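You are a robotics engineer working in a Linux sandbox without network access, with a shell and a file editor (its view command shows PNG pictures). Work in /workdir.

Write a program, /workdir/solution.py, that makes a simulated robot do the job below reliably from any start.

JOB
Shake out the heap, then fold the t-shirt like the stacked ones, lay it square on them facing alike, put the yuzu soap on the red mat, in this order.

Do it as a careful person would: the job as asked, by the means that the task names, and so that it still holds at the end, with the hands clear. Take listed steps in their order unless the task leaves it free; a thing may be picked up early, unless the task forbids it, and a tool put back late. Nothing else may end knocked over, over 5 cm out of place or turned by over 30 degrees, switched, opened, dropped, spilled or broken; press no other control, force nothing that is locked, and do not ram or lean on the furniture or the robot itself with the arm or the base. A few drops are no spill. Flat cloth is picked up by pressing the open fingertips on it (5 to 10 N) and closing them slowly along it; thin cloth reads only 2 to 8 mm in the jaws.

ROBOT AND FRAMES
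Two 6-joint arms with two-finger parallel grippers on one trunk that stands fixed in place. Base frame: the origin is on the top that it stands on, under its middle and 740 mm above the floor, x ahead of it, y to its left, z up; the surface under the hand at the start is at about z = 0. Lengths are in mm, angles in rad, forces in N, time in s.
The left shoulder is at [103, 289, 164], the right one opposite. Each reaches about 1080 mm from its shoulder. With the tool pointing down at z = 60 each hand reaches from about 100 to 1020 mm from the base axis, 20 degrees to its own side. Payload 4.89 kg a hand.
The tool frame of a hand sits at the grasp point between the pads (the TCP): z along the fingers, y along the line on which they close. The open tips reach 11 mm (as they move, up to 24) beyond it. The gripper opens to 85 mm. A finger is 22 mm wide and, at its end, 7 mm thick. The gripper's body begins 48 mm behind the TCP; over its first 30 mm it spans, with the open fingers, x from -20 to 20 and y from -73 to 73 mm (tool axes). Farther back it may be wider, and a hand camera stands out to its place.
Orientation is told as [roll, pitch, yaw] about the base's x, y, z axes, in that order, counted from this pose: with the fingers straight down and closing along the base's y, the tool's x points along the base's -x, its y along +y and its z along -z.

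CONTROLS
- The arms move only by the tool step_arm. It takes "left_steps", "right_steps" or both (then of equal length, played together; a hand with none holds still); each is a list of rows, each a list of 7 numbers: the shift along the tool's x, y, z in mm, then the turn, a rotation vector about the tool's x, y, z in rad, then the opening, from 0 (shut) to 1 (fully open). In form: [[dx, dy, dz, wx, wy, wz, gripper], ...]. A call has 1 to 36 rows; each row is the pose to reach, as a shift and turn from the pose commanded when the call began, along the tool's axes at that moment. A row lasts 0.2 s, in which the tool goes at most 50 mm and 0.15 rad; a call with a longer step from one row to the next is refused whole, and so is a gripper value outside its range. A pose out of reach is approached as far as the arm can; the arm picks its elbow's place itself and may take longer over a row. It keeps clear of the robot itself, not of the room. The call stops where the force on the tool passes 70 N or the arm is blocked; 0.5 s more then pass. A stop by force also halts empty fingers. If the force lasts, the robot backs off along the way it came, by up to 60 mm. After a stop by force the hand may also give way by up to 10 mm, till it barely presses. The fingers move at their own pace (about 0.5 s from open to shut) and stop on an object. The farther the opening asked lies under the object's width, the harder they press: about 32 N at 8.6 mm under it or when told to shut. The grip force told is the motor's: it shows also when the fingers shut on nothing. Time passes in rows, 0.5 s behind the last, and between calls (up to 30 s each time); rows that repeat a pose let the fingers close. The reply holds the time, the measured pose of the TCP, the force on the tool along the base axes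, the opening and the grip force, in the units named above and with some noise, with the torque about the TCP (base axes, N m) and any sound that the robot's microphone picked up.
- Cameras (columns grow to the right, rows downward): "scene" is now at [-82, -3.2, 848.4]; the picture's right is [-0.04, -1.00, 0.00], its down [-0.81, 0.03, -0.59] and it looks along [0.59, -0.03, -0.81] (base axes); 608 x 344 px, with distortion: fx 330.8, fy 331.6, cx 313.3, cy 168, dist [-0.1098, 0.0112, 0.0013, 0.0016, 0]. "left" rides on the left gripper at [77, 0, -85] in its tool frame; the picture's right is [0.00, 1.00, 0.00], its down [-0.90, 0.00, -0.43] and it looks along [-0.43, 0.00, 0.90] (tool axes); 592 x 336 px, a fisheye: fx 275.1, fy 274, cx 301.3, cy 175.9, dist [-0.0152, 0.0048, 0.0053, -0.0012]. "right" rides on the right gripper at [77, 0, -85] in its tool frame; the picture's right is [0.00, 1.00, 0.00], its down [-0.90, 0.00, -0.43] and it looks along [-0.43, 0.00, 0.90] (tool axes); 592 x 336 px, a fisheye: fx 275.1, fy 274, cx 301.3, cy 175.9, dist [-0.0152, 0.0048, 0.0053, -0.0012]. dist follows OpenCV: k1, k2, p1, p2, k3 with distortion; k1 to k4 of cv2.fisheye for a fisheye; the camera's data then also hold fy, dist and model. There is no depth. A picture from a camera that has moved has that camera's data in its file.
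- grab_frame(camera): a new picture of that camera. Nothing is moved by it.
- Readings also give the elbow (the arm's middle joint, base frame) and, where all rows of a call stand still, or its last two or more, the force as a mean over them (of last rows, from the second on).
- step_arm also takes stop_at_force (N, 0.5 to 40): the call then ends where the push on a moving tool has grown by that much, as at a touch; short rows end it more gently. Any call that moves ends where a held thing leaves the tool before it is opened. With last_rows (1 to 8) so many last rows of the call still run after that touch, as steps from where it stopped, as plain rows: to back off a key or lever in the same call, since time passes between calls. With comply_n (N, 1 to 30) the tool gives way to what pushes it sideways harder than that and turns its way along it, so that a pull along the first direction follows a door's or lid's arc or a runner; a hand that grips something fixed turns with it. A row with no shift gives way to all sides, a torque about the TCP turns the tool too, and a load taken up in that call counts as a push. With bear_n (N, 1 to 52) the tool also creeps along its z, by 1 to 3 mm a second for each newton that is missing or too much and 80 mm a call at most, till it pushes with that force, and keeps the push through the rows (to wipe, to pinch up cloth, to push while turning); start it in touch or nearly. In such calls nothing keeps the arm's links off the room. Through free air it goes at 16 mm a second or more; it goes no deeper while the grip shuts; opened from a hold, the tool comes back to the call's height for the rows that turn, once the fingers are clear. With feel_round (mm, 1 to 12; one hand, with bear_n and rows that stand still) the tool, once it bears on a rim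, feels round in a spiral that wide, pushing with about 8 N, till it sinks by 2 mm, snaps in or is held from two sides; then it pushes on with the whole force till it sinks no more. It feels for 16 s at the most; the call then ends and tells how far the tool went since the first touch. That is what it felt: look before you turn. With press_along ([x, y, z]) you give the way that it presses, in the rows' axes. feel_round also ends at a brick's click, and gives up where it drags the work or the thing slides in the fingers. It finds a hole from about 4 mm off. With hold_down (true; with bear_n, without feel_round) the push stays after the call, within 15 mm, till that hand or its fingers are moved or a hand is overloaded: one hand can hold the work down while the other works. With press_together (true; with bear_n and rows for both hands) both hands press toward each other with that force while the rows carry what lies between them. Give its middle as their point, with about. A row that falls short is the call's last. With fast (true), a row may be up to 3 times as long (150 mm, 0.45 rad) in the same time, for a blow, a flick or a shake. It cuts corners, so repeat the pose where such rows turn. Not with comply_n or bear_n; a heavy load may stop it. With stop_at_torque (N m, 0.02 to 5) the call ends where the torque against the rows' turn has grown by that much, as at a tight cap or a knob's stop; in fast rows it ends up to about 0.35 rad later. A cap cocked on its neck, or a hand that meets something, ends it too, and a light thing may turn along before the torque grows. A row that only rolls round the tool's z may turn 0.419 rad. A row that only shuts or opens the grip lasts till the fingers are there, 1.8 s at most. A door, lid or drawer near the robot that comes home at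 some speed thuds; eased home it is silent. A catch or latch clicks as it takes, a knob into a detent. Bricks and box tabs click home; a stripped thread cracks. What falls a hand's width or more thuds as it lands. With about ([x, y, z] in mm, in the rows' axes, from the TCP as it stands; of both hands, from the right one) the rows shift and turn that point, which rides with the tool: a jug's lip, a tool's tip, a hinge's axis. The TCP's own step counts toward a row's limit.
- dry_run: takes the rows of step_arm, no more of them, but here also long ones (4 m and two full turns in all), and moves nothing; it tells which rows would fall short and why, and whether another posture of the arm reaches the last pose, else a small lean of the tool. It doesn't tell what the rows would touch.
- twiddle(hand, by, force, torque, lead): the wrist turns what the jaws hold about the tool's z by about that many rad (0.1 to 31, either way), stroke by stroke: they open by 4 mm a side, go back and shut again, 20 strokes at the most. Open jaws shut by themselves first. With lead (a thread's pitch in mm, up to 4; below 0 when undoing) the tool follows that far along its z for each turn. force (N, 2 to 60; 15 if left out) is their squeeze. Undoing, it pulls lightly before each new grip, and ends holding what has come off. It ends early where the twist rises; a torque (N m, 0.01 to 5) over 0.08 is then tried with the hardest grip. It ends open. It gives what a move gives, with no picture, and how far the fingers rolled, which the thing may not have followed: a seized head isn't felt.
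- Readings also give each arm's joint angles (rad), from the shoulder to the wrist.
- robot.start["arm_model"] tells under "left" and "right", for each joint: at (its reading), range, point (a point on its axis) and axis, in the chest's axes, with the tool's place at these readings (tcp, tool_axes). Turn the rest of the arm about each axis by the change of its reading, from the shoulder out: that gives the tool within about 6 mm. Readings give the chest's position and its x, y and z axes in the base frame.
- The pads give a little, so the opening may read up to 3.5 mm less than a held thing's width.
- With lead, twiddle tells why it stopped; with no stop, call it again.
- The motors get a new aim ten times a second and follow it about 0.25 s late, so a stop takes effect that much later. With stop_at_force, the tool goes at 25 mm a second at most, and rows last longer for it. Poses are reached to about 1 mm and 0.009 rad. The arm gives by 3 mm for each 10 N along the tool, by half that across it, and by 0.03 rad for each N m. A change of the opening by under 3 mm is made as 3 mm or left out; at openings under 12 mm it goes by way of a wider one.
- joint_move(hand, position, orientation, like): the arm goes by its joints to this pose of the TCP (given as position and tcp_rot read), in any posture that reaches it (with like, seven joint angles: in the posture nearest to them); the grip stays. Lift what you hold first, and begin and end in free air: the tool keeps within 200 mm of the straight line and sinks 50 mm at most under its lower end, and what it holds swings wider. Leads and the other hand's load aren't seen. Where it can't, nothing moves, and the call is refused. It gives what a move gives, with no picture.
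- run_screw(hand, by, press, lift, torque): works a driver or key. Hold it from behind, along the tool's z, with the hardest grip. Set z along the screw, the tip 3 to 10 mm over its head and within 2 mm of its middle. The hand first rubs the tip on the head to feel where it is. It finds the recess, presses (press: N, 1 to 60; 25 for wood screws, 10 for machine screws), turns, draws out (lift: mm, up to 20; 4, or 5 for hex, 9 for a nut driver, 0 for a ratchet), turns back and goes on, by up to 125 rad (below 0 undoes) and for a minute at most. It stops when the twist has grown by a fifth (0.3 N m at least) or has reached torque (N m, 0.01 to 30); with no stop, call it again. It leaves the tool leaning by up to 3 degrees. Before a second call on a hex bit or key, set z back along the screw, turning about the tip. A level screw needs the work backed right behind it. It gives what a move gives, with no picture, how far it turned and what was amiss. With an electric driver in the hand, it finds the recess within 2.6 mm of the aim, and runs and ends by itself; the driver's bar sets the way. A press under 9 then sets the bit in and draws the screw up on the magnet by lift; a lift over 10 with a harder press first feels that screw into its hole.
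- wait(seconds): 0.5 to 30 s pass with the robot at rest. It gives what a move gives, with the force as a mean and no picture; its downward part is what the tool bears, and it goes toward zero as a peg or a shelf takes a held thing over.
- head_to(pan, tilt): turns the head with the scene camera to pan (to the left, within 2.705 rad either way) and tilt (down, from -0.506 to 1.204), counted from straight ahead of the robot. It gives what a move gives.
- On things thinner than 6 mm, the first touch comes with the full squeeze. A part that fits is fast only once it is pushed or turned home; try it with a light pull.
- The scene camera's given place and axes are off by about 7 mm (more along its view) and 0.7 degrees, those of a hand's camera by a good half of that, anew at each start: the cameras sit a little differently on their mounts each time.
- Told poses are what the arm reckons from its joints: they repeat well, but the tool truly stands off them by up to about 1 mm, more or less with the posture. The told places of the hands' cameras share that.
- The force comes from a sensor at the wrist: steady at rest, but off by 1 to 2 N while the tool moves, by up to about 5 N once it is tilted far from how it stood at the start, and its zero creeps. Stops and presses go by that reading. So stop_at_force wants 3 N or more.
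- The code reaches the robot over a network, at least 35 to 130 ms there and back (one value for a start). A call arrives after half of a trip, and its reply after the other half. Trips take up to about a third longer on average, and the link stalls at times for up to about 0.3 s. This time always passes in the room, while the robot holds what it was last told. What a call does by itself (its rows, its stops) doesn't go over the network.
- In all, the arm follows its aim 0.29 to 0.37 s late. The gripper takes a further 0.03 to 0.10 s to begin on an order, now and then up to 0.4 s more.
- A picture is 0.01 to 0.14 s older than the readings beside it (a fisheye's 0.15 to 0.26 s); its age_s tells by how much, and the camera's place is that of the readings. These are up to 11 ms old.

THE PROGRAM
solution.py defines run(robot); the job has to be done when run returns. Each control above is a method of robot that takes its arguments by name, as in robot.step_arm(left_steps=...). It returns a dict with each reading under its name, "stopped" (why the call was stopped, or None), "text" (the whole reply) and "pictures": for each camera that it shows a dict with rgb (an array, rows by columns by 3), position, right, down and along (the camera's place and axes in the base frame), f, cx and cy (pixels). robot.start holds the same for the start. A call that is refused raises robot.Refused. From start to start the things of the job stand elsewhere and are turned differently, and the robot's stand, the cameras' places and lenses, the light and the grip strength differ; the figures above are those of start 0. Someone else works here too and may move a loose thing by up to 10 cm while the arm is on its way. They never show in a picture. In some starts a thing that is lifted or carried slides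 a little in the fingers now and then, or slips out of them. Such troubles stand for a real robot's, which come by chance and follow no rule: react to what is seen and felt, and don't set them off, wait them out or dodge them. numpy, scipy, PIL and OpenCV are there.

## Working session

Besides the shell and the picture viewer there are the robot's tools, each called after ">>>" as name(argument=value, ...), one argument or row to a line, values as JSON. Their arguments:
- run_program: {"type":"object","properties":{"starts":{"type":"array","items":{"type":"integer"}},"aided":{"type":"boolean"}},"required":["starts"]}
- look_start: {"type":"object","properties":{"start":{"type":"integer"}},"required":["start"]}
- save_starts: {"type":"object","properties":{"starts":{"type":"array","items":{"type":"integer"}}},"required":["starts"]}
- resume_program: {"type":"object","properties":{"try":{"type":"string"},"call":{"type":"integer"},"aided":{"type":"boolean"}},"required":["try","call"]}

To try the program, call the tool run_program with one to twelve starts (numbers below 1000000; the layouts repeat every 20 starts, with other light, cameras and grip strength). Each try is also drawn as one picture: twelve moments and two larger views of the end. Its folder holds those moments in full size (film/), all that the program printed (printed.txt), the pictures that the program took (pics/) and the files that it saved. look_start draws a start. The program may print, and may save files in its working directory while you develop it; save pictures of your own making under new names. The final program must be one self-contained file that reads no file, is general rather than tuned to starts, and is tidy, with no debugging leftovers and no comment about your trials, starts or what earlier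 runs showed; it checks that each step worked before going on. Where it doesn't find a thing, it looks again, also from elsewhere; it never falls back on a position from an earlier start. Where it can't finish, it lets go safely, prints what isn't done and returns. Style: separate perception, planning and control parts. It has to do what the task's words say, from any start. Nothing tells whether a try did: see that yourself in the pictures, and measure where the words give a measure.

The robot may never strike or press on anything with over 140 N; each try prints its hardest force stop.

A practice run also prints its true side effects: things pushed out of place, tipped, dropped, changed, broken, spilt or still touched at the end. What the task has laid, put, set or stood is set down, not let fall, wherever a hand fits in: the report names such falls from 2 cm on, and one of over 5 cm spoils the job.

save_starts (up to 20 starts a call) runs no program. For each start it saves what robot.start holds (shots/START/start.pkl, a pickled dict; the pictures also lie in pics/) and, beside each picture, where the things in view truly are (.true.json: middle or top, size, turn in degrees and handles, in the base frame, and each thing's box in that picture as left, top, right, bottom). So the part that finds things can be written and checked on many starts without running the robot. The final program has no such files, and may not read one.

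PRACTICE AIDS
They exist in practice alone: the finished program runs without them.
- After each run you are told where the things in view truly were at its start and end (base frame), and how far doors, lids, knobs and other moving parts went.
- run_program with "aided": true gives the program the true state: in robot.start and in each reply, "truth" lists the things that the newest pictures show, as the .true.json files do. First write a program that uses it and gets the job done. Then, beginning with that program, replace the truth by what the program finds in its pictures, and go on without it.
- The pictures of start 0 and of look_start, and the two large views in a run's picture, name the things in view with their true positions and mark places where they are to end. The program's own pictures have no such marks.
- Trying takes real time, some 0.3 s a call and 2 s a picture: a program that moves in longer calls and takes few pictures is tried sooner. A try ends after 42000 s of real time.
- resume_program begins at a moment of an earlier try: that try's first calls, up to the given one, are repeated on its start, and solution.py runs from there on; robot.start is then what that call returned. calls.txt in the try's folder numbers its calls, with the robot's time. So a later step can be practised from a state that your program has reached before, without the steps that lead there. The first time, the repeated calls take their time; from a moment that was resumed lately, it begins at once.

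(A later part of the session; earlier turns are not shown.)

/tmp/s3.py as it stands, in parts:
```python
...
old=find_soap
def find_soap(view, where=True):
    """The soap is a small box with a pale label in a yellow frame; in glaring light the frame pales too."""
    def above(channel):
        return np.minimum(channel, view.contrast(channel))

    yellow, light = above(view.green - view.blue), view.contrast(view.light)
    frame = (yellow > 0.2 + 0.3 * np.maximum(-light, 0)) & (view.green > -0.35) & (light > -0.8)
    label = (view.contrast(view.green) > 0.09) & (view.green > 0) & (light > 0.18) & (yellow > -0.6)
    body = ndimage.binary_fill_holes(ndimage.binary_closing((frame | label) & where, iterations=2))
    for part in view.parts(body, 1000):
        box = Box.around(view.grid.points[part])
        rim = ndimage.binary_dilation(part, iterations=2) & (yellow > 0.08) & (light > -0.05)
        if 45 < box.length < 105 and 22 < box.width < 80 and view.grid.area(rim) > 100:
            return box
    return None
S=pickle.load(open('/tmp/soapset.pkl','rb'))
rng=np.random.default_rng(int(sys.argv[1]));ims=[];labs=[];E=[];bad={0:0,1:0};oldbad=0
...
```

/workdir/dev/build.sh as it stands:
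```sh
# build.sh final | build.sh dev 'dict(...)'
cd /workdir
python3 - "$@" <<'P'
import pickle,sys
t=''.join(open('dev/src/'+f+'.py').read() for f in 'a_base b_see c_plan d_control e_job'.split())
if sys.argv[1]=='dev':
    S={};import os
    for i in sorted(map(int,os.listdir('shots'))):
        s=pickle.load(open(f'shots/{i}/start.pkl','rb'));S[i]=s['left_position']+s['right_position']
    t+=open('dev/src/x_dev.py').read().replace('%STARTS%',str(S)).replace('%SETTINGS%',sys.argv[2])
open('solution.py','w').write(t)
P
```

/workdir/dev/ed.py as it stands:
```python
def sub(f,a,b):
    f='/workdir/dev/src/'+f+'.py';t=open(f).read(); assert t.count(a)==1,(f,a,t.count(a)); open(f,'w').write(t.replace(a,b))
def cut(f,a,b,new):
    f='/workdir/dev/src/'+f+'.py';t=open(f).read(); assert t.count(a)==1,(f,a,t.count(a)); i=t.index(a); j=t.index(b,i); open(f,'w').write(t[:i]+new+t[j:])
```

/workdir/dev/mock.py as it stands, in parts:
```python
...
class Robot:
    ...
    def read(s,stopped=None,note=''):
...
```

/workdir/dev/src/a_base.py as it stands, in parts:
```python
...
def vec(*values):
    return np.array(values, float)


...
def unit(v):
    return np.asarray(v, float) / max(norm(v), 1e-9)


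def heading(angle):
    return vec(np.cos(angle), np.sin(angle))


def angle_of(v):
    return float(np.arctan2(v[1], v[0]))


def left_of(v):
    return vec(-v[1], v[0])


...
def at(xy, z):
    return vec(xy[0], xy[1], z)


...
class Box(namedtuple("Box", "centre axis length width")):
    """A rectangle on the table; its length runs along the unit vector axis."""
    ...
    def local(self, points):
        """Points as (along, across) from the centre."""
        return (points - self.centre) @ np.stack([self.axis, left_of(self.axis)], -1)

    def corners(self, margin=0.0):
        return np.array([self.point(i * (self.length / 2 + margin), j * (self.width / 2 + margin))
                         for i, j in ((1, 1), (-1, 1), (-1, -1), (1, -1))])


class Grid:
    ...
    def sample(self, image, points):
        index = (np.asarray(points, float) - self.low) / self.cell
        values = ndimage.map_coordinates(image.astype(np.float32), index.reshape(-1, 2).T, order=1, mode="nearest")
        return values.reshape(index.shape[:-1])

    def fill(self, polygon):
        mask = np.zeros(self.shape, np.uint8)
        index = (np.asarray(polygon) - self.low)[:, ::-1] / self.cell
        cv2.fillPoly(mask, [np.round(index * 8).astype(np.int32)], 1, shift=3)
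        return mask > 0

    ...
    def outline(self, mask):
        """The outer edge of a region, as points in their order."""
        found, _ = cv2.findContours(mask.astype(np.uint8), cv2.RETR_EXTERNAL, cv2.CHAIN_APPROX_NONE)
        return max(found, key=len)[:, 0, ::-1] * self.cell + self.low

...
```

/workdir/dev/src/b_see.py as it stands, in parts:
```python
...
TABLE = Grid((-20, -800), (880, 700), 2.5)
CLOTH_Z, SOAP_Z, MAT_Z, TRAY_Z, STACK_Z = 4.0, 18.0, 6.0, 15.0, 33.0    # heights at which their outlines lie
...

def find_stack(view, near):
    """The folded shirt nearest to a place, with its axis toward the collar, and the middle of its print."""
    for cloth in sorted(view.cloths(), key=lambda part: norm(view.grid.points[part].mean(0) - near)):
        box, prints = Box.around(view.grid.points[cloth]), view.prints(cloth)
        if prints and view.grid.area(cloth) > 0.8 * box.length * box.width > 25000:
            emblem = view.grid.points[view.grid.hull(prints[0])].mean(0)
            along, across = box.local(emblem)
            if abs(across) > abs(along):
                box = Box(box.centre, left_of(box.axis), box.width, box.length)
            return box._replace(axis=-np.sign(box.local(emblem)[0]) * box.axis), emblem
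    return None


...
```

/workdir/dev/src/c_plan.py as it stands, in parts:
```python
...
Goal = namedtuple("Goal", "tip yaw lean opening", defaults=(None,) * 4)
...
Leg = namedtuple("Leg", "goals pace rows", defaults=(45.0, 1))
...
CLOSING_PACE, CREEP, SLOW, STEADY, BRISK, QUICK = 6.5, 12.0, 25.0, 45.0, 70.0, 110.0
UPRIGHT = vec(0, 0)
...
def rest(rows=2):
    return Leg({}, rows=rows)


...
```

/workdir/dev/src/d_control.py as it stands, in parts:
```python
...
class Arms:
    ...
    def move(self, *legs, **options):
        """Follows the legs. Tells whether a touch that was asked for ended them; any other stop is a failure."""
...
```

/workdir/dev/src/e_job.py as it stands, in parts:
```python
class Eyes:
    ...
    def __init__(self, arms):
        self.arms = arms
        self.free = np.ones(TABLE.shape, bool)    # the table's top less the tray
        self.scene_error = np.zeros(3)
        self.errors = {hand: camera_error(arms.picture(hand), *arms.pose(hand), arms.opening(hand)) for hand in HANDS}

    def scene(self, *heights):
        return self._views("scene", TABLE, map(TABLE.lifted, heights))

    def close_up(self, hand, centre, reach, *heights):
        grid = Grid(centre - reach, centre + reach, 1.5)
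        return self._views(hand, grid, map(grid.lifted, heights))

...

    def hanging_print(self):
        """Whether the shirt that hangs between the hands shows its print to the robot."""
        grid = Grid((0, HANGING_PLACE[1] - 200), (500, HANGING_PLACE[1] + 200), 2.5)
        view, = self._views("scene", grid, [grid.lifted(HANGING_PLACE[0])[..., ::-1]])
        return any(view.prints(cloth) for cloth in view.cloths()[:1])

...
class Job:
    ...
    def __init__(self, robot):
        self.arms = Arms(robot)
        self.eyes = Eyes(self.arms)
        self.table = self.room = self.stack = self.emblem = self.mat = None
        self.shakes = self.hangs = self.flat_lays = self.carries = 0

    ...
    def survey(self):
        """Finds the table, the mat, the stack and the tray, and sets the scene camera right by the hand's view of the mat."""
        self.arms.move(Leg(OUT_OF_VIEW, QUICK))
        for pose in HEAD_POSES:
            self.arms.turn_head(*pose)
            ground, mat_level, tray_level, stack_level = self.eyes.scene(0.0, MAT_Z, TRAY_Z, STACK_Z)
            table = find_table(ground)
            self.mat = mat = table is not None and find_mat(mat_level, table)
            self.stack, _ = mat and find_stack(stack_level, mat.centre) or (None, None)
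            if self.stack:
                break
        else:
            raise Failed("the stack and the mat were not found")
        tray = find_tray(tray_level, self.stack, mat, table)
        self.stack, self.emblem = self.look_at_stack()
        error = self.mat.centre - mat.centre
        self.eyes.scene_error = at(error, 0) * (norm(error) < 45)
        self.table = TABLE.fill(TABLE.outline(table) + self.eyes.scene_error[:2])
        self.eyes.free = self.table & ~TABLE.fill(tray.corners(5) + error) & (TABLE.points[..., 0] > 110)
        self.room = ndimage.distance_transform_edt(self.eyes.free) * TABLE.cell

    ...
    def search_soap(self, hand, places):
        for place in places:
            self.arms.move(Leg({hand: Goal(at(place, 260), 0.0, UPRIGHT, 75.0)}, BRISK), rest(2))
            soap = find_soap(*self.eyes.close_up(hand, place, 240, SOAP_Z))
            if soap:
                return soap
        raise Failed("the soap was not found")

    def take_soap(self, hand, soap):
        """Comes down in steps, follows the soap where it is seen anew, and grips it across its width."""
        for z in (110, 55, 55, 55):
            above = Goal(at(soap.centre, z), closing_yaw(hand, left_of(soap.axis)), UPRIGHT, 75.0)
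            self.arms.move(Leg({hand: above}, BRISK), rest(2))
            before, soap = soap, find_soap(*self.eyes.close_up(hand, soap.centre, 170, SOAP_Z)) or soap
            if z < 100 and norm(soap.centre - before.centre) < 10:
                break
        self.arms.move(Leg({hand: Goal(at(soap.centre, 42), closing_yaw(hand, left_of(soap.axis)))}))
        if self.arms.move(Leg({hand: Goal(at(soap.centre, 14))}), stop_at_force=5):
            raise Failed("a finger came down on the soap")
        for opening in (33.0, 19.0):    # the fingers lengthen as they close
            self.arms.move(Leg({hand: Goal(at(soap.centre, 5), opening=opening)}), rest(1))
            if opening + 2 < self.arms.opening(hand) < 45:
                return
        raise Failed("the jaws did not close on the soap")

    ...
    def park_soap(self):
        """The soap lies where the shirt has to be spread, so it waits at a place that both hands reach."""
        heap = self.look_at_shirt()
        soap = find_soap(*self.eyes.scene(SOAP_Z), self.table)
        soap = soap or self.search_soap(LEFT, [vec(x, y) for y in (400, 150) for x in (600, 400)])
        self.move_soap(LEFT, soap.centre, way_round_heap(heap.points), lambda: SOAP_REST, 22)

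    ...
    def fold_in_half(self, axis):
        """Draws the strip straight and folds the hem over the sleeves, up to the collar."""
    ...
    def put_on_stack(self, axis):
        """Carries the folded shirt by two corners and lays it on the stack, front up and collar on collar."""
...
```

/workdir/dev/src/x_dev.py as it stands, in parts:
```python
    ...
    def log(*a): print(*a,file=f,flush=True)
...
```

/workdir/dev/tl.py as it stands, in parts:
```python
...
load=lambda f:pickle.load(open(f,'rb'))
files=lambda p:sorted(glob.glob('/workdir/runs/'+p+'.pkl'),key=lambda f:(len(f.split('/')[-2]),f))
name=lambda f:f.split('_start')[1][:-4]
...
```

```bash
cd /workdir/dev; python3 - <<'E'
from ed import *
t=open('/tmp/s3.py').read(); new=t[t.index('def find_soap'):t.index('S=pickle')]
cut('b_see','def find_soap','def find_stack',new+'\n\n')
sub('e_job','''        self.free = np.ones(TABLE.shape, bool)    # the table's top less the tray
''','''        self.table = self.free = np.ones(TABLE.shape, bool)    # the table's top, with and without the tray
''')
sub('e_job','''    def hanging_print(self):''','''    def soap_near(self, hand, place, reach):
        view, = self.close_up(hand, place, reach, SOAP_Z)
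        return find_soap(view, TABLE.sample(self.table, view.grid.points) > 0.5)

    def hanging_print(self):''')
sub('e_job','self.table = self.room = self.stack','self.room = self.stack')
sub('e_job','''        self.table = TABLE.fill(TABLE.outline(table) + self.eyes.scene_error[:2])
        self.eyes.free = self.table &''','''        self.eyes.table = TABLE.fill(TABLE.outline(table) + self.eyes.scene_error[:2])
        self.eyes.free = self.eyes.table &''')
sub('e_job','find_soap(*self.eyes.scene(SOAP_Z), self.table)','find_soap(*self.eyes.scene(SOAP_Z), self.eyes.table)')
sub('e_job','''        for place in places:
            self.arms.move(Leg({hand: Goal(at(place, 260), 0.0, UPRIGHT, 75.0)}, BRISK), rest(2))
            soap = find_soap(*self.eyes.close_up(hand, place, 240, SOAP_Z))
''','''        for above in (at(place, z) for place in places for z in (240, 130)):
            self.arms.move(Leg({hand: Goal(above, 0.0, UPRIGHT, 75.0)}, BRISK), rest(2))
            soap = self.eyes.soap_near(hand, above[:2], 240)
''')
sub('e_job','find_soap(*self.eyes.close_up(hand, soap.centre, 170, SOAP_Z)) or soap','self.eyes.soap_near(hand, soap.centre, 170) or soap')
E
set -f; P=""; for s in 69 76 72 62 66 60; do P="$P 020_start$s/*fold_in_half.look_at_shirt* 020_start$s/*fold_in_half*down_scene 020_start$s/*put_on_stack.look_at_shirt* 020_start$s/*lift_packet.pinch_left"; done; python3 pv.py /tmp/a.png 8 1 plan:170:-70:730:260:1.4:10 $P
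```

```text
(no output)
```

View /tmp/a.png

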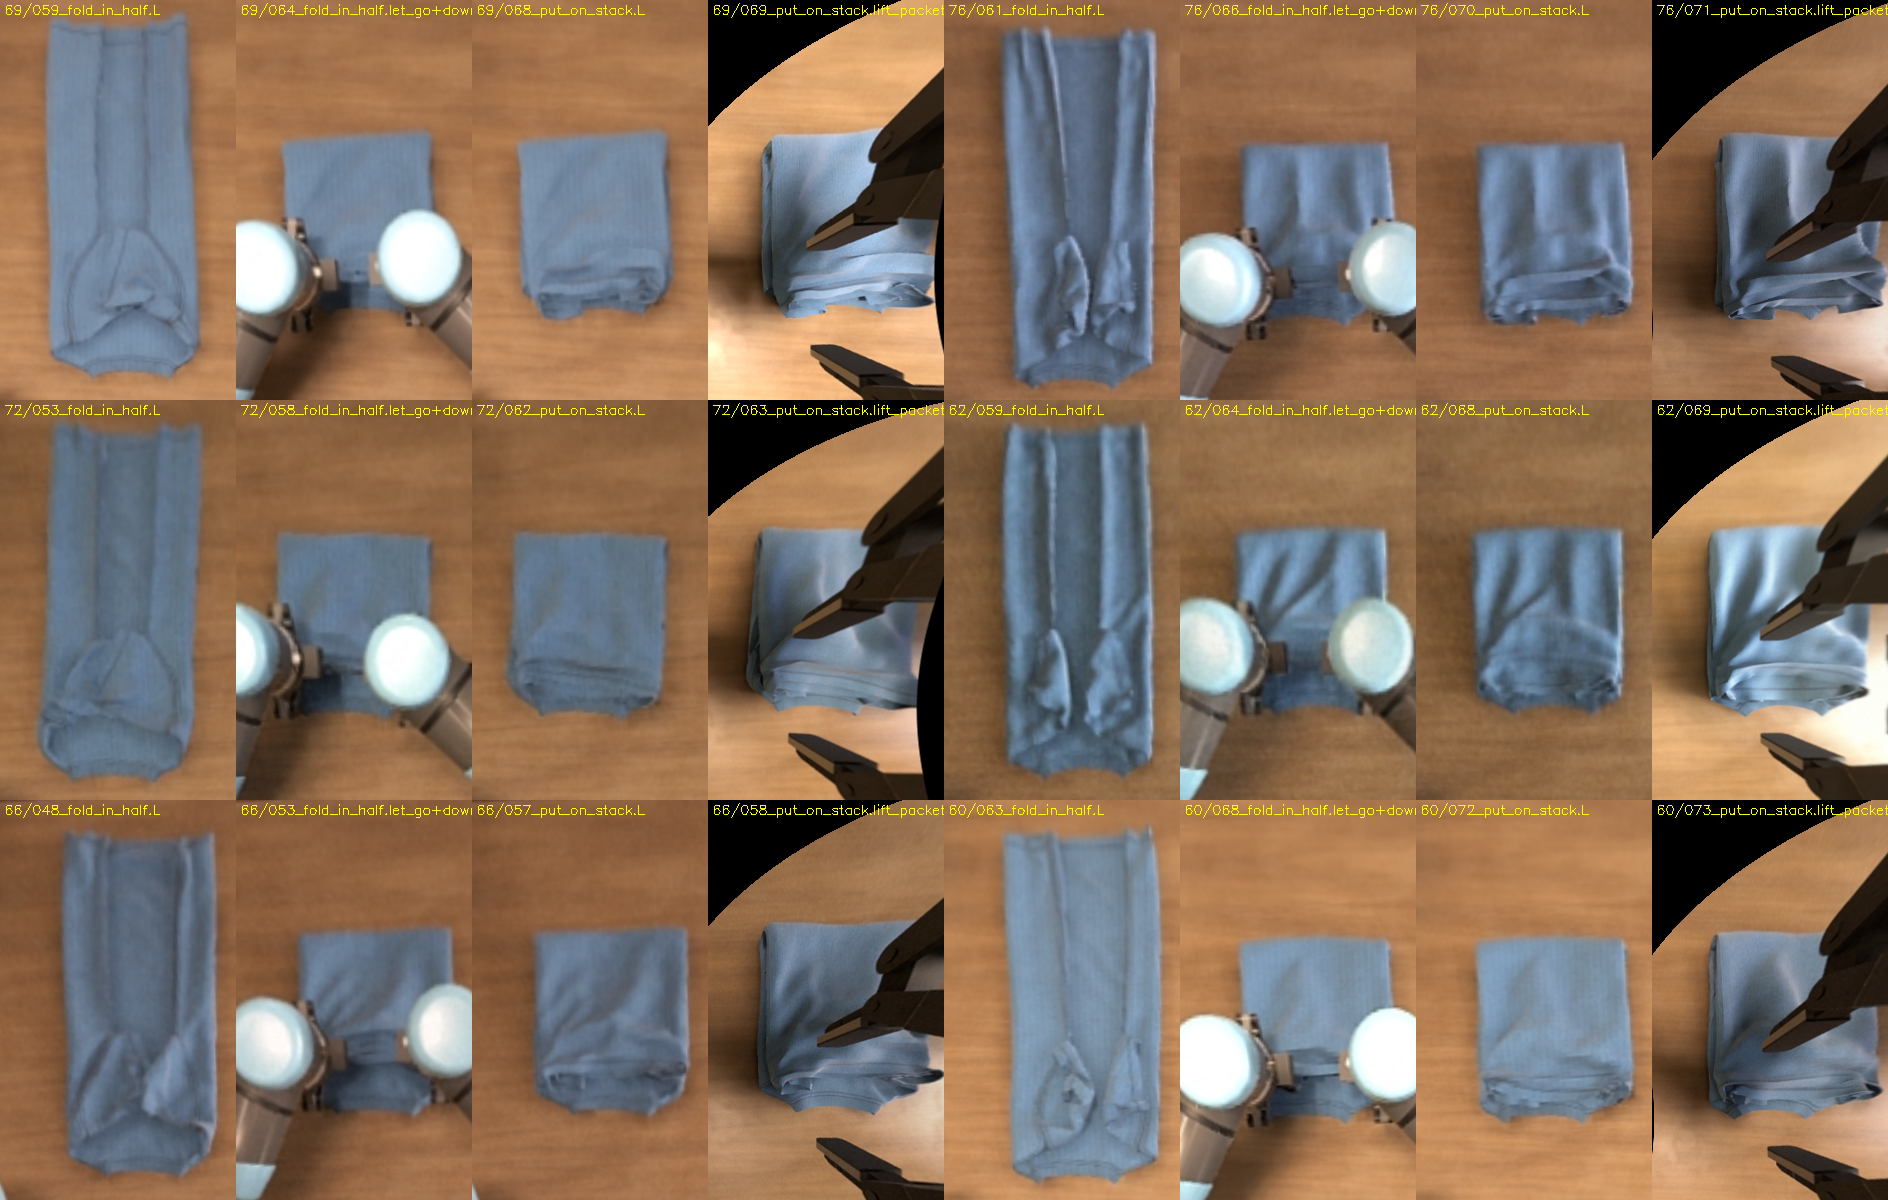

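```bash
cd /workdir; sh dev/build.sh final; cat > dev/place.py <<'E'
import glob,re,sys,numpy as np
sys.path.insert(0,'/workdir')
exec(open('/workdir/dev/src/a_base.py').read())
N=lambda l:[float(x) for x in re.findall(r'-?\d+\.?\d*',l)]
B=lambda v:Box(vec(*v[:2]),unit(vec(*v[2:4])),v[4],v[5])
for run in sys.argv[1:]:
  for d in sorted(glob.glob(f'/workdir/runs/{run}_*')):
    L=open(d+'/log.txt').read().split('\n');bodies=[];stacks=[];ends=[];refits=[];hem=None
    for i,l in enumerate(L):
        if l.startswith('= measure_body') and 'None' not in l: bodies.append(B(N(l)))
        if l.startswith('= refit'): refits.append((N(l)+[0,0])[:4])
        if 'fold_in_half+held_left' in l: hem=np.array(refits[-2:]);strip=bodies[-1]
        if l.startswith('= find_stack') and 'None' not in l:
            stacks.append(N(l))
            if 'check_pile' in L[i-2]:
                s,p,k=B(stacks[-2]),B(stacks[-1]),bodies[-1];r=np.array(refits[-2:]);a=r[:,:2]+r[:,2:];c=s.local(p.corners())
                skew=np.degrees(angle_of(left_of(a[1]-a[0]))-angle_of(-k.axis))
                print(d[-2:],f'skew {skew:5.1f} turn {np.degrees(angle_of(p.axis)-angle_of(s.axis)):5.1f} stackdir {np.degrees(angle_of(s.axis)):4.0f} centre',s.local(p.centre).round(),'size',round(p.length),round(p.width),'refit',r[:,2:].mean(0).round(),'mid',k.local(r[:,:2].mean(0)).round(),'print-rear',round(p.local(vec(*stacks[-1][6:8]))[0]+p.length/2),'strip',round(strip.length),'hemrefit',hem[:,2].mean().round())
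E
python3 dev/place.py 017 020
```

```text
40 skew  -0.6 turn   0.0 stackdir   21 centre [ 2. -1.] size 239 212 refit [-6. -1.] mid [62. -0.] print-rear 86 strip 483 hemrefit -9.0
42 skew  -1.7 turn  -1.3 stackdir  -16 centre [ 5. -6.] size 242 215 refit [-2.  3.] mid [61.  0.] print-rear 97 strip 485 hemrefit -5.0
44 skew  -0.7 turn  -2.0 stackdir  -20 centre [-1. -7.] size 238 221 refit [3. 2.] mid [62.  0.] print-rear 93 strip 482 hemrefit -2.0
45 skew  -0.0 turn  -1.3 stackdir   16 centre [-4. -4.] size 237 214 refit [-6.  3.] mid [60. -1.] print-rear 85 strip 482 hemrefit -10.0
50 skew  -2.4 turn  -0.6 stackdir   -6 centre [3. 0.] size 240 218 refit [-5.  5.] mid [59. -1.] print-rear 97 strip 472 hemrefit 1.0
53 skew   0.5 turn   3.4 stackdir   -2 centre [-6. -5.] size 234 212 refit [4. 2.] mid [63. -0.] print-rear 86 strip 483 hemrefit 1.0
54 skew  -0.7 turn  -2.6 stackdir  -23 centre [4. 3.] size 243 218 refit [-10.  -3.] mid [58. -1.] print-rear 86 strip 487 hemrefit -9.0
57 skew   1.3 turn   0.7 stackdir   20 centre [-6. -2.] size 244 218 refit [ 9. -0.] mid [58.  1.] print-rear 86 strip 477 hemrefit 11.0
59 skew  -0.9 turn   0.5 stackdir   26 centre [-5. -4.] size 242 210 refit [ 3. -4.] mid [64. -0.] print-rear 88 strip 490 hemrefit -5.0
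60 skew   3.0 turn   7.4 stackdir   21 centre [-2. -6.] size 237 217 refit [-1.  9.] mid [59. -0.] print-rear 87 strip 479 hemrefit -4.0
61 skew   0.6 turn   1.1 stackdir    7 centre [-17.  -5.] size 245 214 refit [-3. 11.] mid [58.  0.] print-rear 87 strip 477 hemrefit 6.0
62 skew  -0.9 turn  -0.5 stackdir  -16 centre [11. -5.] size 253 211 refit [-8.  4.] mid [62.  1.] print-rear 97 strip 482 hemrefit -8.0
63 skew   1.6 turn   2.3 stackdir    6 centre [-3. -6.] size 241 216 refit [9. 1.] mid [59. -2.] print-rear 81 strip 482 hemrefit 9.0
66 skew  -0.8 turn  -1.1 stackdir   -4 centre [ 2. -2.] size 235 232 refit [-0. 15.] mid [56.  0.] print-rear 89 strip 467 hemrefit 9.0
67 skew   0.8 turn   2.9 stackdir   11 centre [-7.  3.] size 235 222 refit [-6. -3.] mid [57. -0.] print-rear 78 strip 485 hemrefit -8.0
68 skew   2.6 turn   2.6 stackdir   27 centre [-10.  -2.] size 240 223 refit [1. 6.] mid [53. -0.] print-rear 81 strip 473 hemrefit 6.0
69 skew   3.9 turn   5.3 stackdir  -14 centre [-1. -3.] size 248 219 refit [-4. -8.] mid [55.  0.] print-rear 58 strip 492 hemrefit -16.0
71 skew  -0.8 turn  -0.6 stackdir    2 centre [-11.  -1.] size 237 218 refit [7. 1.] mid [55. -1.] print-rear 77 strip 480 hemrefit 6.0
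72 skew  -2.7 turn  -1.1 stackdir   19 centre [-15.   1.] size 241 220 refit [-4. -5.] mid [55. -1.] print-rear 75 strip 486 hemrefit -4.0
75 skew   2.6 turn   4.6 stackdir   -4 centre [  2. -10.] size 241 224 refit [ 2. -8.] mid [56.  0.] print-rear 77 strip 489 hemrefit -4.0
75 skew   2.1 turn   2.9 stackdir   -3 centre [-5. -8.] size 238 213 refit [-0. -6.] mid [60. -1.] print-rear 79 strip 488 hemrefit -2.0
76 skew   2.2 turn   3.6 stackdir   21 centre [-3. -9.] size 251 215 refit [ 3. -1.] mid [65. -3.] print-rear 79 strip 484 hemrefit -5.0
```

```bash
cd /workdir/dev; set -f; P=""; for s in 69 72 62 76; do P="$P 020_start$s/*lift_packet.pinch_right 020_start$s/*lift_packet_right 020_start$s/*put_on_stack.let_go+down_left 020_start$s/*put_on_stack.let_go+down_right"; done; python3 pv.py /tmp/a.png 4 0.8 $P
```

```text
(no output)
```

View /tmp/a.png

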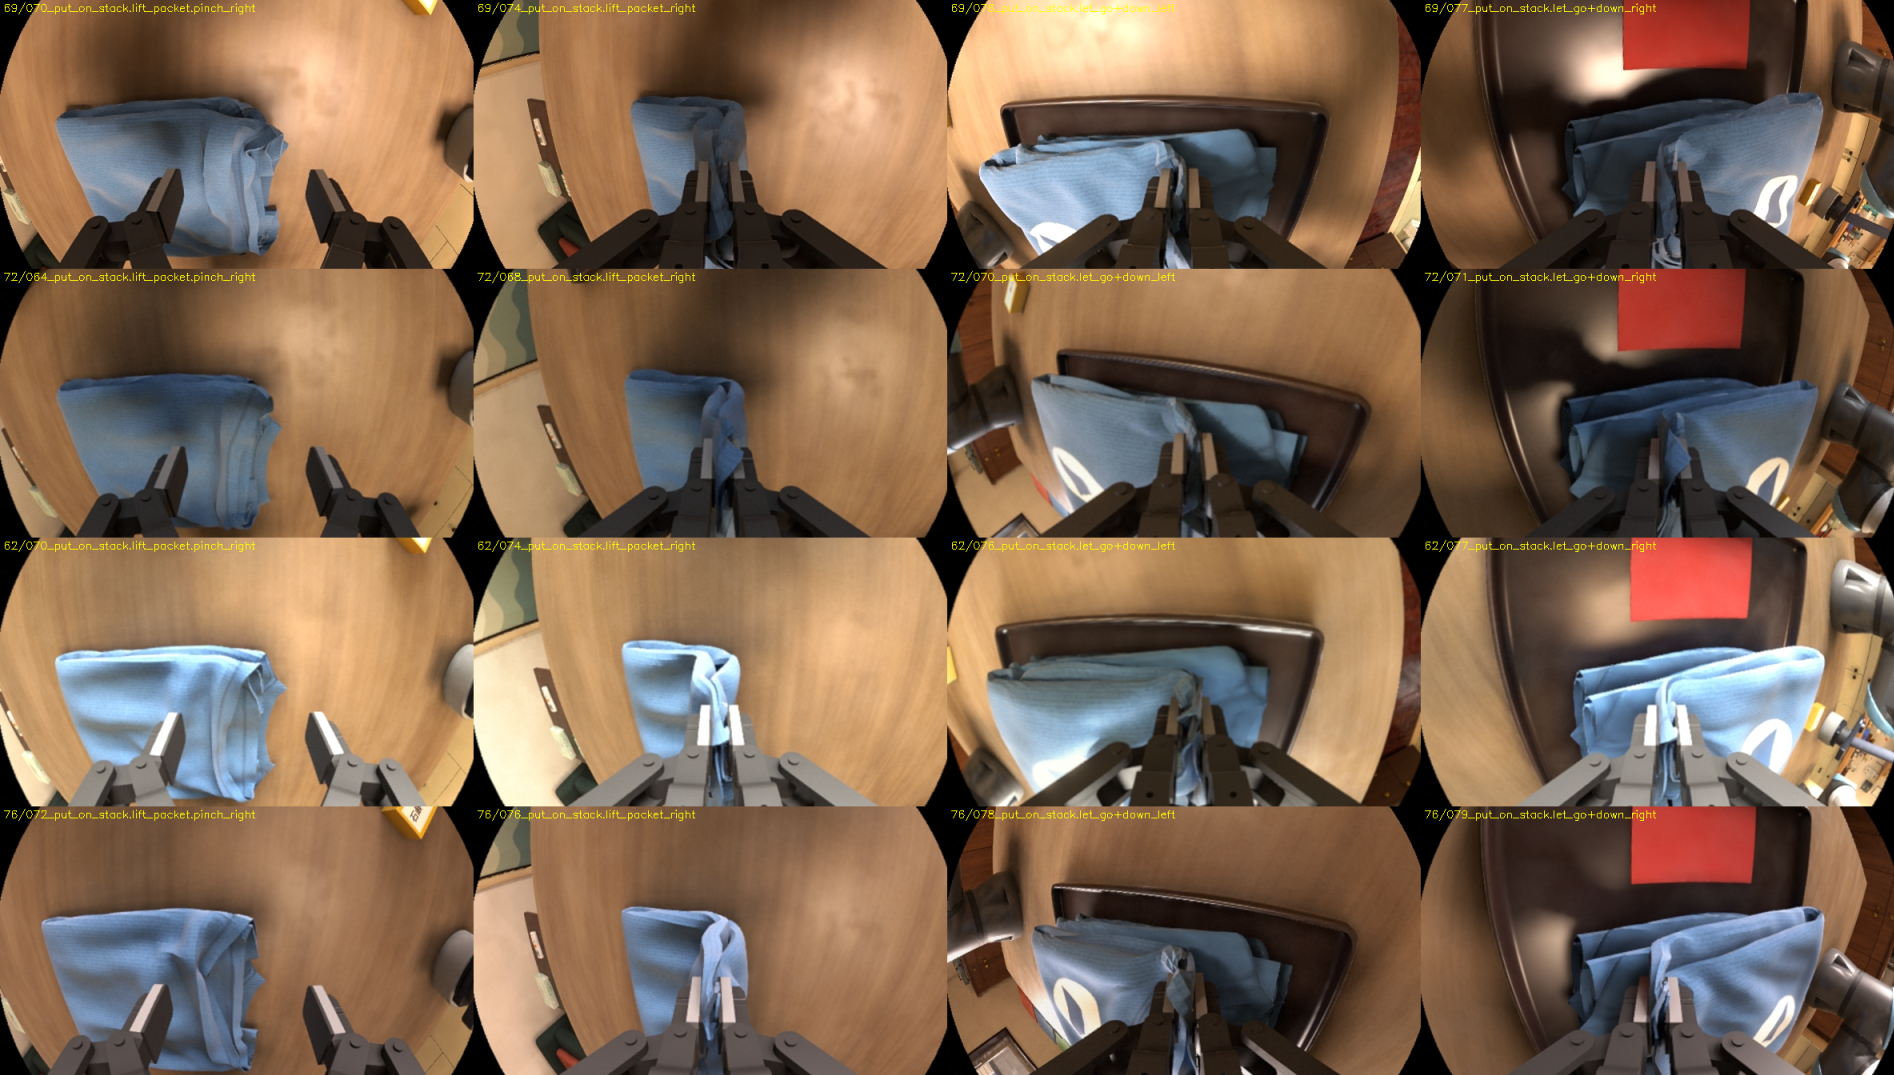

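```bash
cd /workdir/dev; cat > drag.py <<'E'
from tl import *
for run in sys.argv[1:]:
  for f in files(run+'_start*/*put_on_stack.let_go+down_right'):
    n=int(f.split('/')[-1][1:4]);g=[x for x in sorted(glob.glob(f.rsplit('/',1)[0]+'/*check_pile*.pkl')) if int(x.split('/')[-1][1:4])>n]
    if not g: continue
    for k,ff in enumerate((f,g[0])):
        d=load(ff);T=d['truth'];t=T['blue t-shirt'];s=T['folded blue t-shirt3'];B=Box(np.array(s['centre'][:2]),heading(np.radians(s['yaw']+90)),244,215)
        C=B.local(np.array(t['corners'])[:,:2])
        print(name(f)[:3] if k==0 else '   ','mid',B.local(np.array(t['centre'][:2])).round(),'box',*[C[np.argmax(C@w)].round() for w in((1,1),(-1,1),(-1,-1),(1,-1))],'top',t['top_z'],'hem,neck',*B.local(np.array(t['own_corners'][:2]+[t['neck']])[:,:2]).round(),*(['F',d['reading']['left_ft_force'][2],d['reading']['right_ft_force'][2]] if k==0 else []))
print(t);print(s);print(T.get('folded blue t-shirt1'))
E
python3 drag.py 017
```

```text
40/ mid [-8. -4.] box [ 79. 100.] [-110.   91.] [-108. -107.] [ 78. -96.] top 100.0 hem,neck [82. 43.] [ 57. -50.] [57. -2.] F 3.7 2.2
    mid [-6. -2.] box [109. 100.] [-111.   92.] [-109. -106.] [125. -87.] top 91.0 hem,neck [111.  39.] [116. -32.] [102.  -2.]
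42/ mid [-13.  -6.] box [73. 91.] [-107.   92.] [-103. -116.] [  74. -107.] top 101.0 hem,neck [52. 45.] [ 57. -43.] [50. -3.] F 10.3 1.3
    mid [-4. -5.] box [124.  90.] [-103.   93.] [-100. -113.] [120. -98.] top 90.0 hem,neck [120.  37.] [114. -36.] [107.  -7.]
44/ mid [-17.  -7.] box [66. 99.] [-116.   97.] [-117. -116.] [  70. -105.] top 97.0 hem,neck [45. 44.] [ 73. -48.] [45.  4.] F 9.8 0.5
    mid [-10.  -7.] box [117.  91.] [-108.  102.] [-115. -114.] [ 107. -108.] top 85.0 hem,neck [113.  32.] [100. -46.] [103.  -1.]
45/ mid [-14.  -5.] box [72. 96.] [-120.   96.] [-117. -109.] [  76. -107.] top 100.0 hem,neck [50. 48.] [ 70. -50.] [52. -5.] F 3.6 2.8
    mid [-11.  -4.] box [110.  85.] [-120.   96.] [-118. -109.] [ 110. -102.] top 82.0 hem,neck [113.  38.] [109. -42.] [97. -1.]
50/ mid [-16.  -1.] box [ 74. 103.] [-115.  102.] [-115. -109.] [  67. -103.] top 94.0 hem,neck [63. 68.] [ 79. -40.] [48. -4.] F 8.6 2.8
    mid [-8.  0.] box [107.  98.] [-108.  102.] [-112. -105.] [  91. -106.] top 89.0 hem,neck [106.  56.] [ 95. -38.] [109.  -9.]
53/ mid [-16.  -9.] box [75. 97.] [-127.   89.] [-114. -115.] [  76. -100.] top 95.0 hem,neck [66. 45.] [ 74. -62.] [52. -0.] F 3.8 4.0
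    mid [-14.  -7.] box [104.  92.] [-128.   89.] [-114. -115.] [107. -96.] top 89.0 hem,neck [97. 39.] [ 99. -58.] [95.  2.]
54/ mid [-17.   2.] box [62. 95.] [-115.  109.] [-116. -102.] [  71. -102.] top 101.0 hem,neck [71. 12.] [ 58. -57.] [40. -5.] F 5.7 0.9
    mid [-10.   3.] box [120.  83.] [-111.  112.] [-116.  -99.] [ 107. -101.] top 88.0 hem,neck [89.  6.] [100. -55.] [117.  -7.]
57/ mid [-19.  -6.] box [ 72. 104.] [-124.   93.] [-118. -110.] [ 74. -99.] top 98.0 hem,neck [82. 48.] [ 76. -55.] [ 46. -10.] F 4.5 5.2
    mid [-18.  -5.] box [ 99. 103.] [-125.   92.] [-119. -110.] [109. -99.] top 84.0 hem,neck [95. 40.] [102. -50.] [99. -5.]
59/ mid [-15.  -6.] box [79. 91.] [-121.   95.] [-117. -109.] [ 75. -94.] top 97.0 hem,neck [63. 34.] [ 67. -46.] [65.  2.] F 5.5 1.7
    mid [-14.  -6.] box [114.  89.] [-122.   96.] [-118. -108.] [114. -87.] top 79.0 hem,neck [112.  29.] [102. -38.] [89.  2.]
{'name': 'blue t-shirt', 'centre': [448.0, -370.0, 59.0], 'corners': [[526.0, -231.0, 53.0], [308.0, -321.0, 57.0], [394.0, -506.0, 57.0], [597.0, -392.0, 52.0]], 'top_z': 79.0, 'own_corners': [[548.0, -287.0, 62.0], [566.0, -352.0, 65.0], [497.0, -421.0, 59.0], [452.0, -317.0, 55.0]], 'lies_open': 0.27, 'neck': [539.0, -321.0, 54.0]}
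{'name': 'folded blue t-shirt', 'centre': [458.0, -359.0, 36.0], 'size': [215.0, 244.0, 21.0], 'yaw': -66.0, 'tilt': 0, 'foot_top_z': [26.0, 46.0]}
{'name': 'folded blue t-shirt', 'centre': [471.0, -360.0, 15.0], 'size': [215.0, 244.0, 21.0], 'yaw': -68.0, 'tilt': 0, 'foot_top_z': [3.0, 27.0]}
```

```bash
cd /workdir/dev; set -f; P=""; for s in 69 72 62 76 60 66 68 71 63; do P="$P 020_start$s/*fold_sides.look_at_shirt* 020_start$s/*fold_in_half.look_at_shirt*"; done; python3 pv.py /tmp/a.png 6 1 plan:180:-190:720:380:1.8:6 $P
```

```text
(no output)
```

View /tmp/a.png

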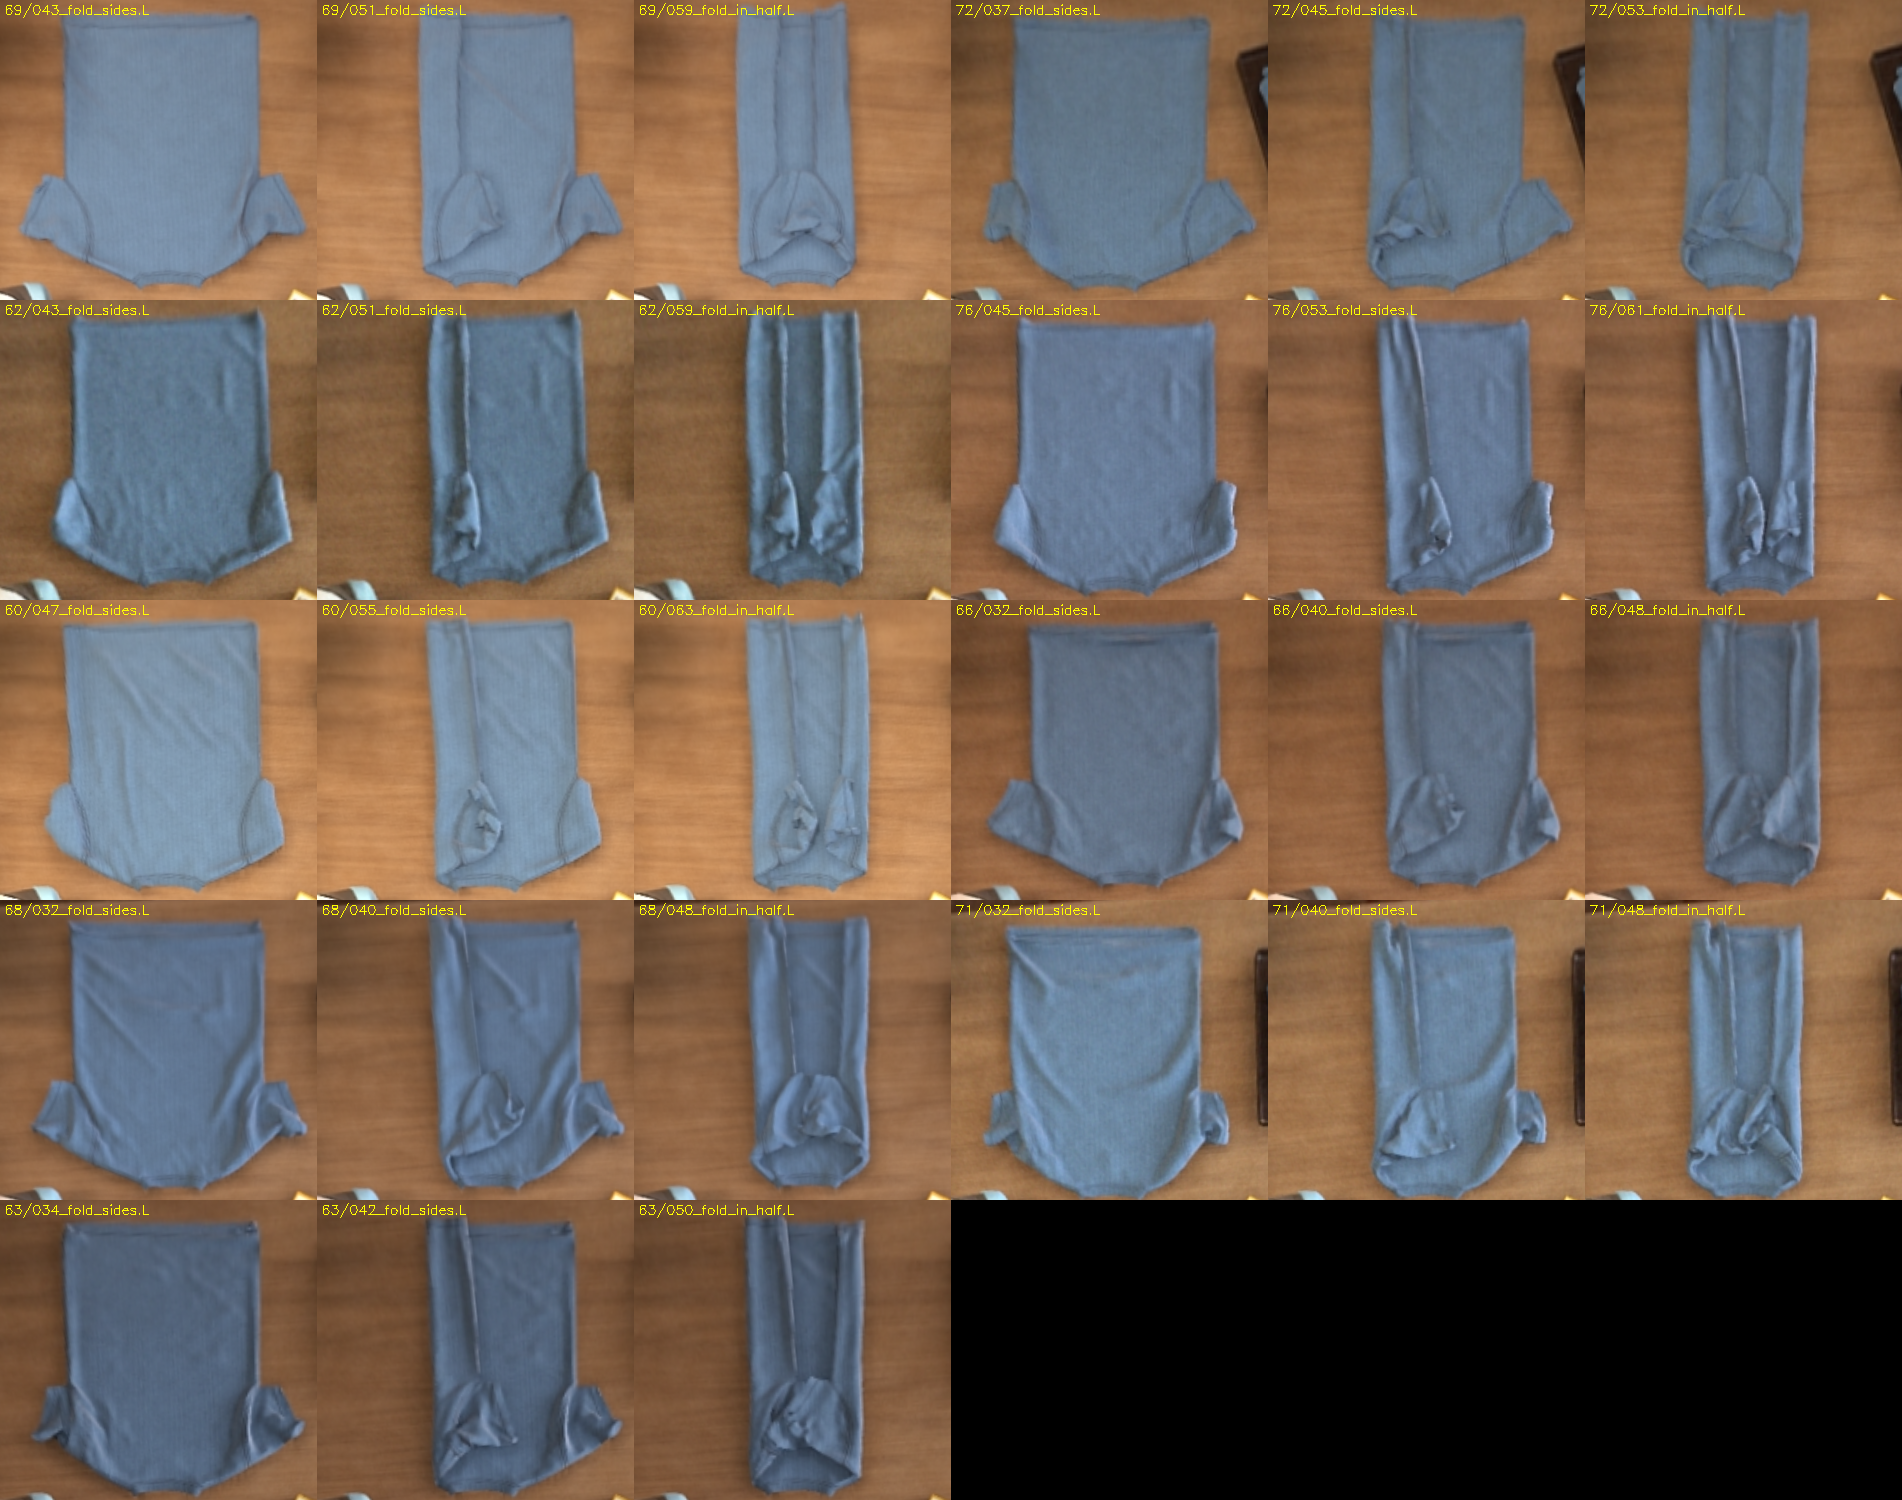

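```bash
cd /workdir/dev; cat > half.py <<'E'
from tl import *
import re
N=lambda l:[float(x) for x in re.findall(r'-?\d+\.?\d*',l)]
for run in sys.argv[1:]:
  for f in files(run+'_start*/*fold_in_half.look_at_shirt_scene'):
    D=f.rsplit('/',1)[0];n=int(f.split('/')[-1][1:4]);nxt=lambda p:[x for x in sorted(glob.glob(D+'/'+p+'.pkl')) if int(x.split('/')[-1][1:4])>n]
    if not nxt('*lift_packet+held_left'): continue
    L=open(D+'/log.txt').read().split(f.split('/')[-1][:-4])[1].split('\n');v=N([l for l in L if l.startswith('= measure_body')][0]);S=Box(vec(*v[:2]),unit(vec(*v[2:4])),v[4],v[5])
    R=np.array([(N(l)+[0,0])[:4] for l in L if l.startswith('= refit')][:2]);A=(R[:,:2]+R[:,2:]).mean(0)
    out=f"{name(f)[:3]} strip {S.length:.0f}x{S.width:.0f} anchor-to-mid {-S.local(R[:,:2].mean(0))[0]:.0f}"
    t=load(f)['truth'].get('blue t-shirt')
    if t:
        u=load(nxt('*put_on_stack.look_at_shirt_scene')[0])['truth']['blue t-shirt'];al=lambda P:np.array(P)[...,:2]@S.axis
        fold=np.sort(al(u['corners']))[:2].mean();rd=load(nxt('*lift_packet+held_left')[0])['reading']
        ac=np.sort(np.array(u['corners'])[:,:2]@left_of(S.axis))
        out+=f" | true hem {(al(t['own_corners'][:2])-al(A)).round()} neck {al(t['neck'])-al(A):.0f} moved {al(t['neck'])-al(u['neck']):.0f} | packet from fold: neck {al(u['neck'])-fold:.0f} hem {(al(u['own_corners'][:2])-fold).round()} grips {(al([rd['left_position'],rd['right_position']])-fold).round()} w {ac[2:].mean()-ac[:2].mean():.0f} top {u['top_z']}"
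    print(out)
E
python3 half.py 017 020
```

```text
40/ strip 483x205 anchor-to-mid 207 | true hem [-32. -36.] neck 437 moved 88 | packet from fold: neck 229 hem [225. 231.] grips [185. 184.] w 202 top 39.0
42/ strip 485x205 anchor-to-mid 208 | true hem [-27. -37.] neck 438 moved 89 | packet from fold: neck 225 hem [219. 224.] grips [180. 178.] w 199 top 38.0
44/ strip 482x205 anchor-to-mid 208 | true hem [-32. -24.] neck 437 moved 88 | packet from fold: neck 231 hem [227. 223.] grips [187. 184.] w 197 top 38.0
45/ strip 482x205 anchor-to-mid 206 | true hem [-31. -30.] neck 437 moved 87 | packet from fold: neck 230 hem [229. 228.] grips [184. 184.] w 202 top 40.0
50/ strip 472x210 anchor-to-mid 201 | true hem [-33. -33.] neck 436 moved 86 | packet from fold: neck 239 hem [219. 221.] grips [187. 193.] w 198 top 39.0
53/ strip 483x205 anchor-to-mid 208 | true hem [-33. -26.] neck 438 moved 85 | packet from fold: neck 233 hem [225. 223.] grips [189. 187.] w 197 top 40.0
54/ strip 487x205 anchor-to-mid 206 | true hem [-17. -24.] neck 447 moved 85 | packet from fold: neck 239 hem [200. 211.] grips [179. 180.] w 197 top 42.0
57/ strip 477x198 anchor-to-mid 204 | true hem [-27. -29.] neck 445 moved 87 | packet from fold: neck 240 hem [216. 217.] grips [183. 179.] w 194 top 42.0
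59/ strip 490x200 anchor-to-mid 211 | true hem [-26. -29.] neck 439 moved 88 | packet from fold: neck 226 hem [225. 225.] grips [182. 181.] w 195 top 44.0
60/ strip 479x208 anchor-to-mid 206
61/ strip 477x203 anchor-to-mid 202
62/ strip 482x205 anchor-to-mid 206
63/ strip 482x203 anchor-to-mid 208
66/ strip 467x210 anchor-to-mid 199
67/ strip 485x198 anchor-to-mid 206
68/ strip 473x205 anchor-to-mid 204
69/ strip 492x203 anchor-to-mid 215
71/ strip 480x195 anchor-to-mid 207
72/ strip 486x205 anchor-to-mid 208
75/ strip 489x210 anchor-to-mid 211
75/ strip 488x198 anchor-to-mid 208
76/ strip 484x200 anchor-to-mid 212
```

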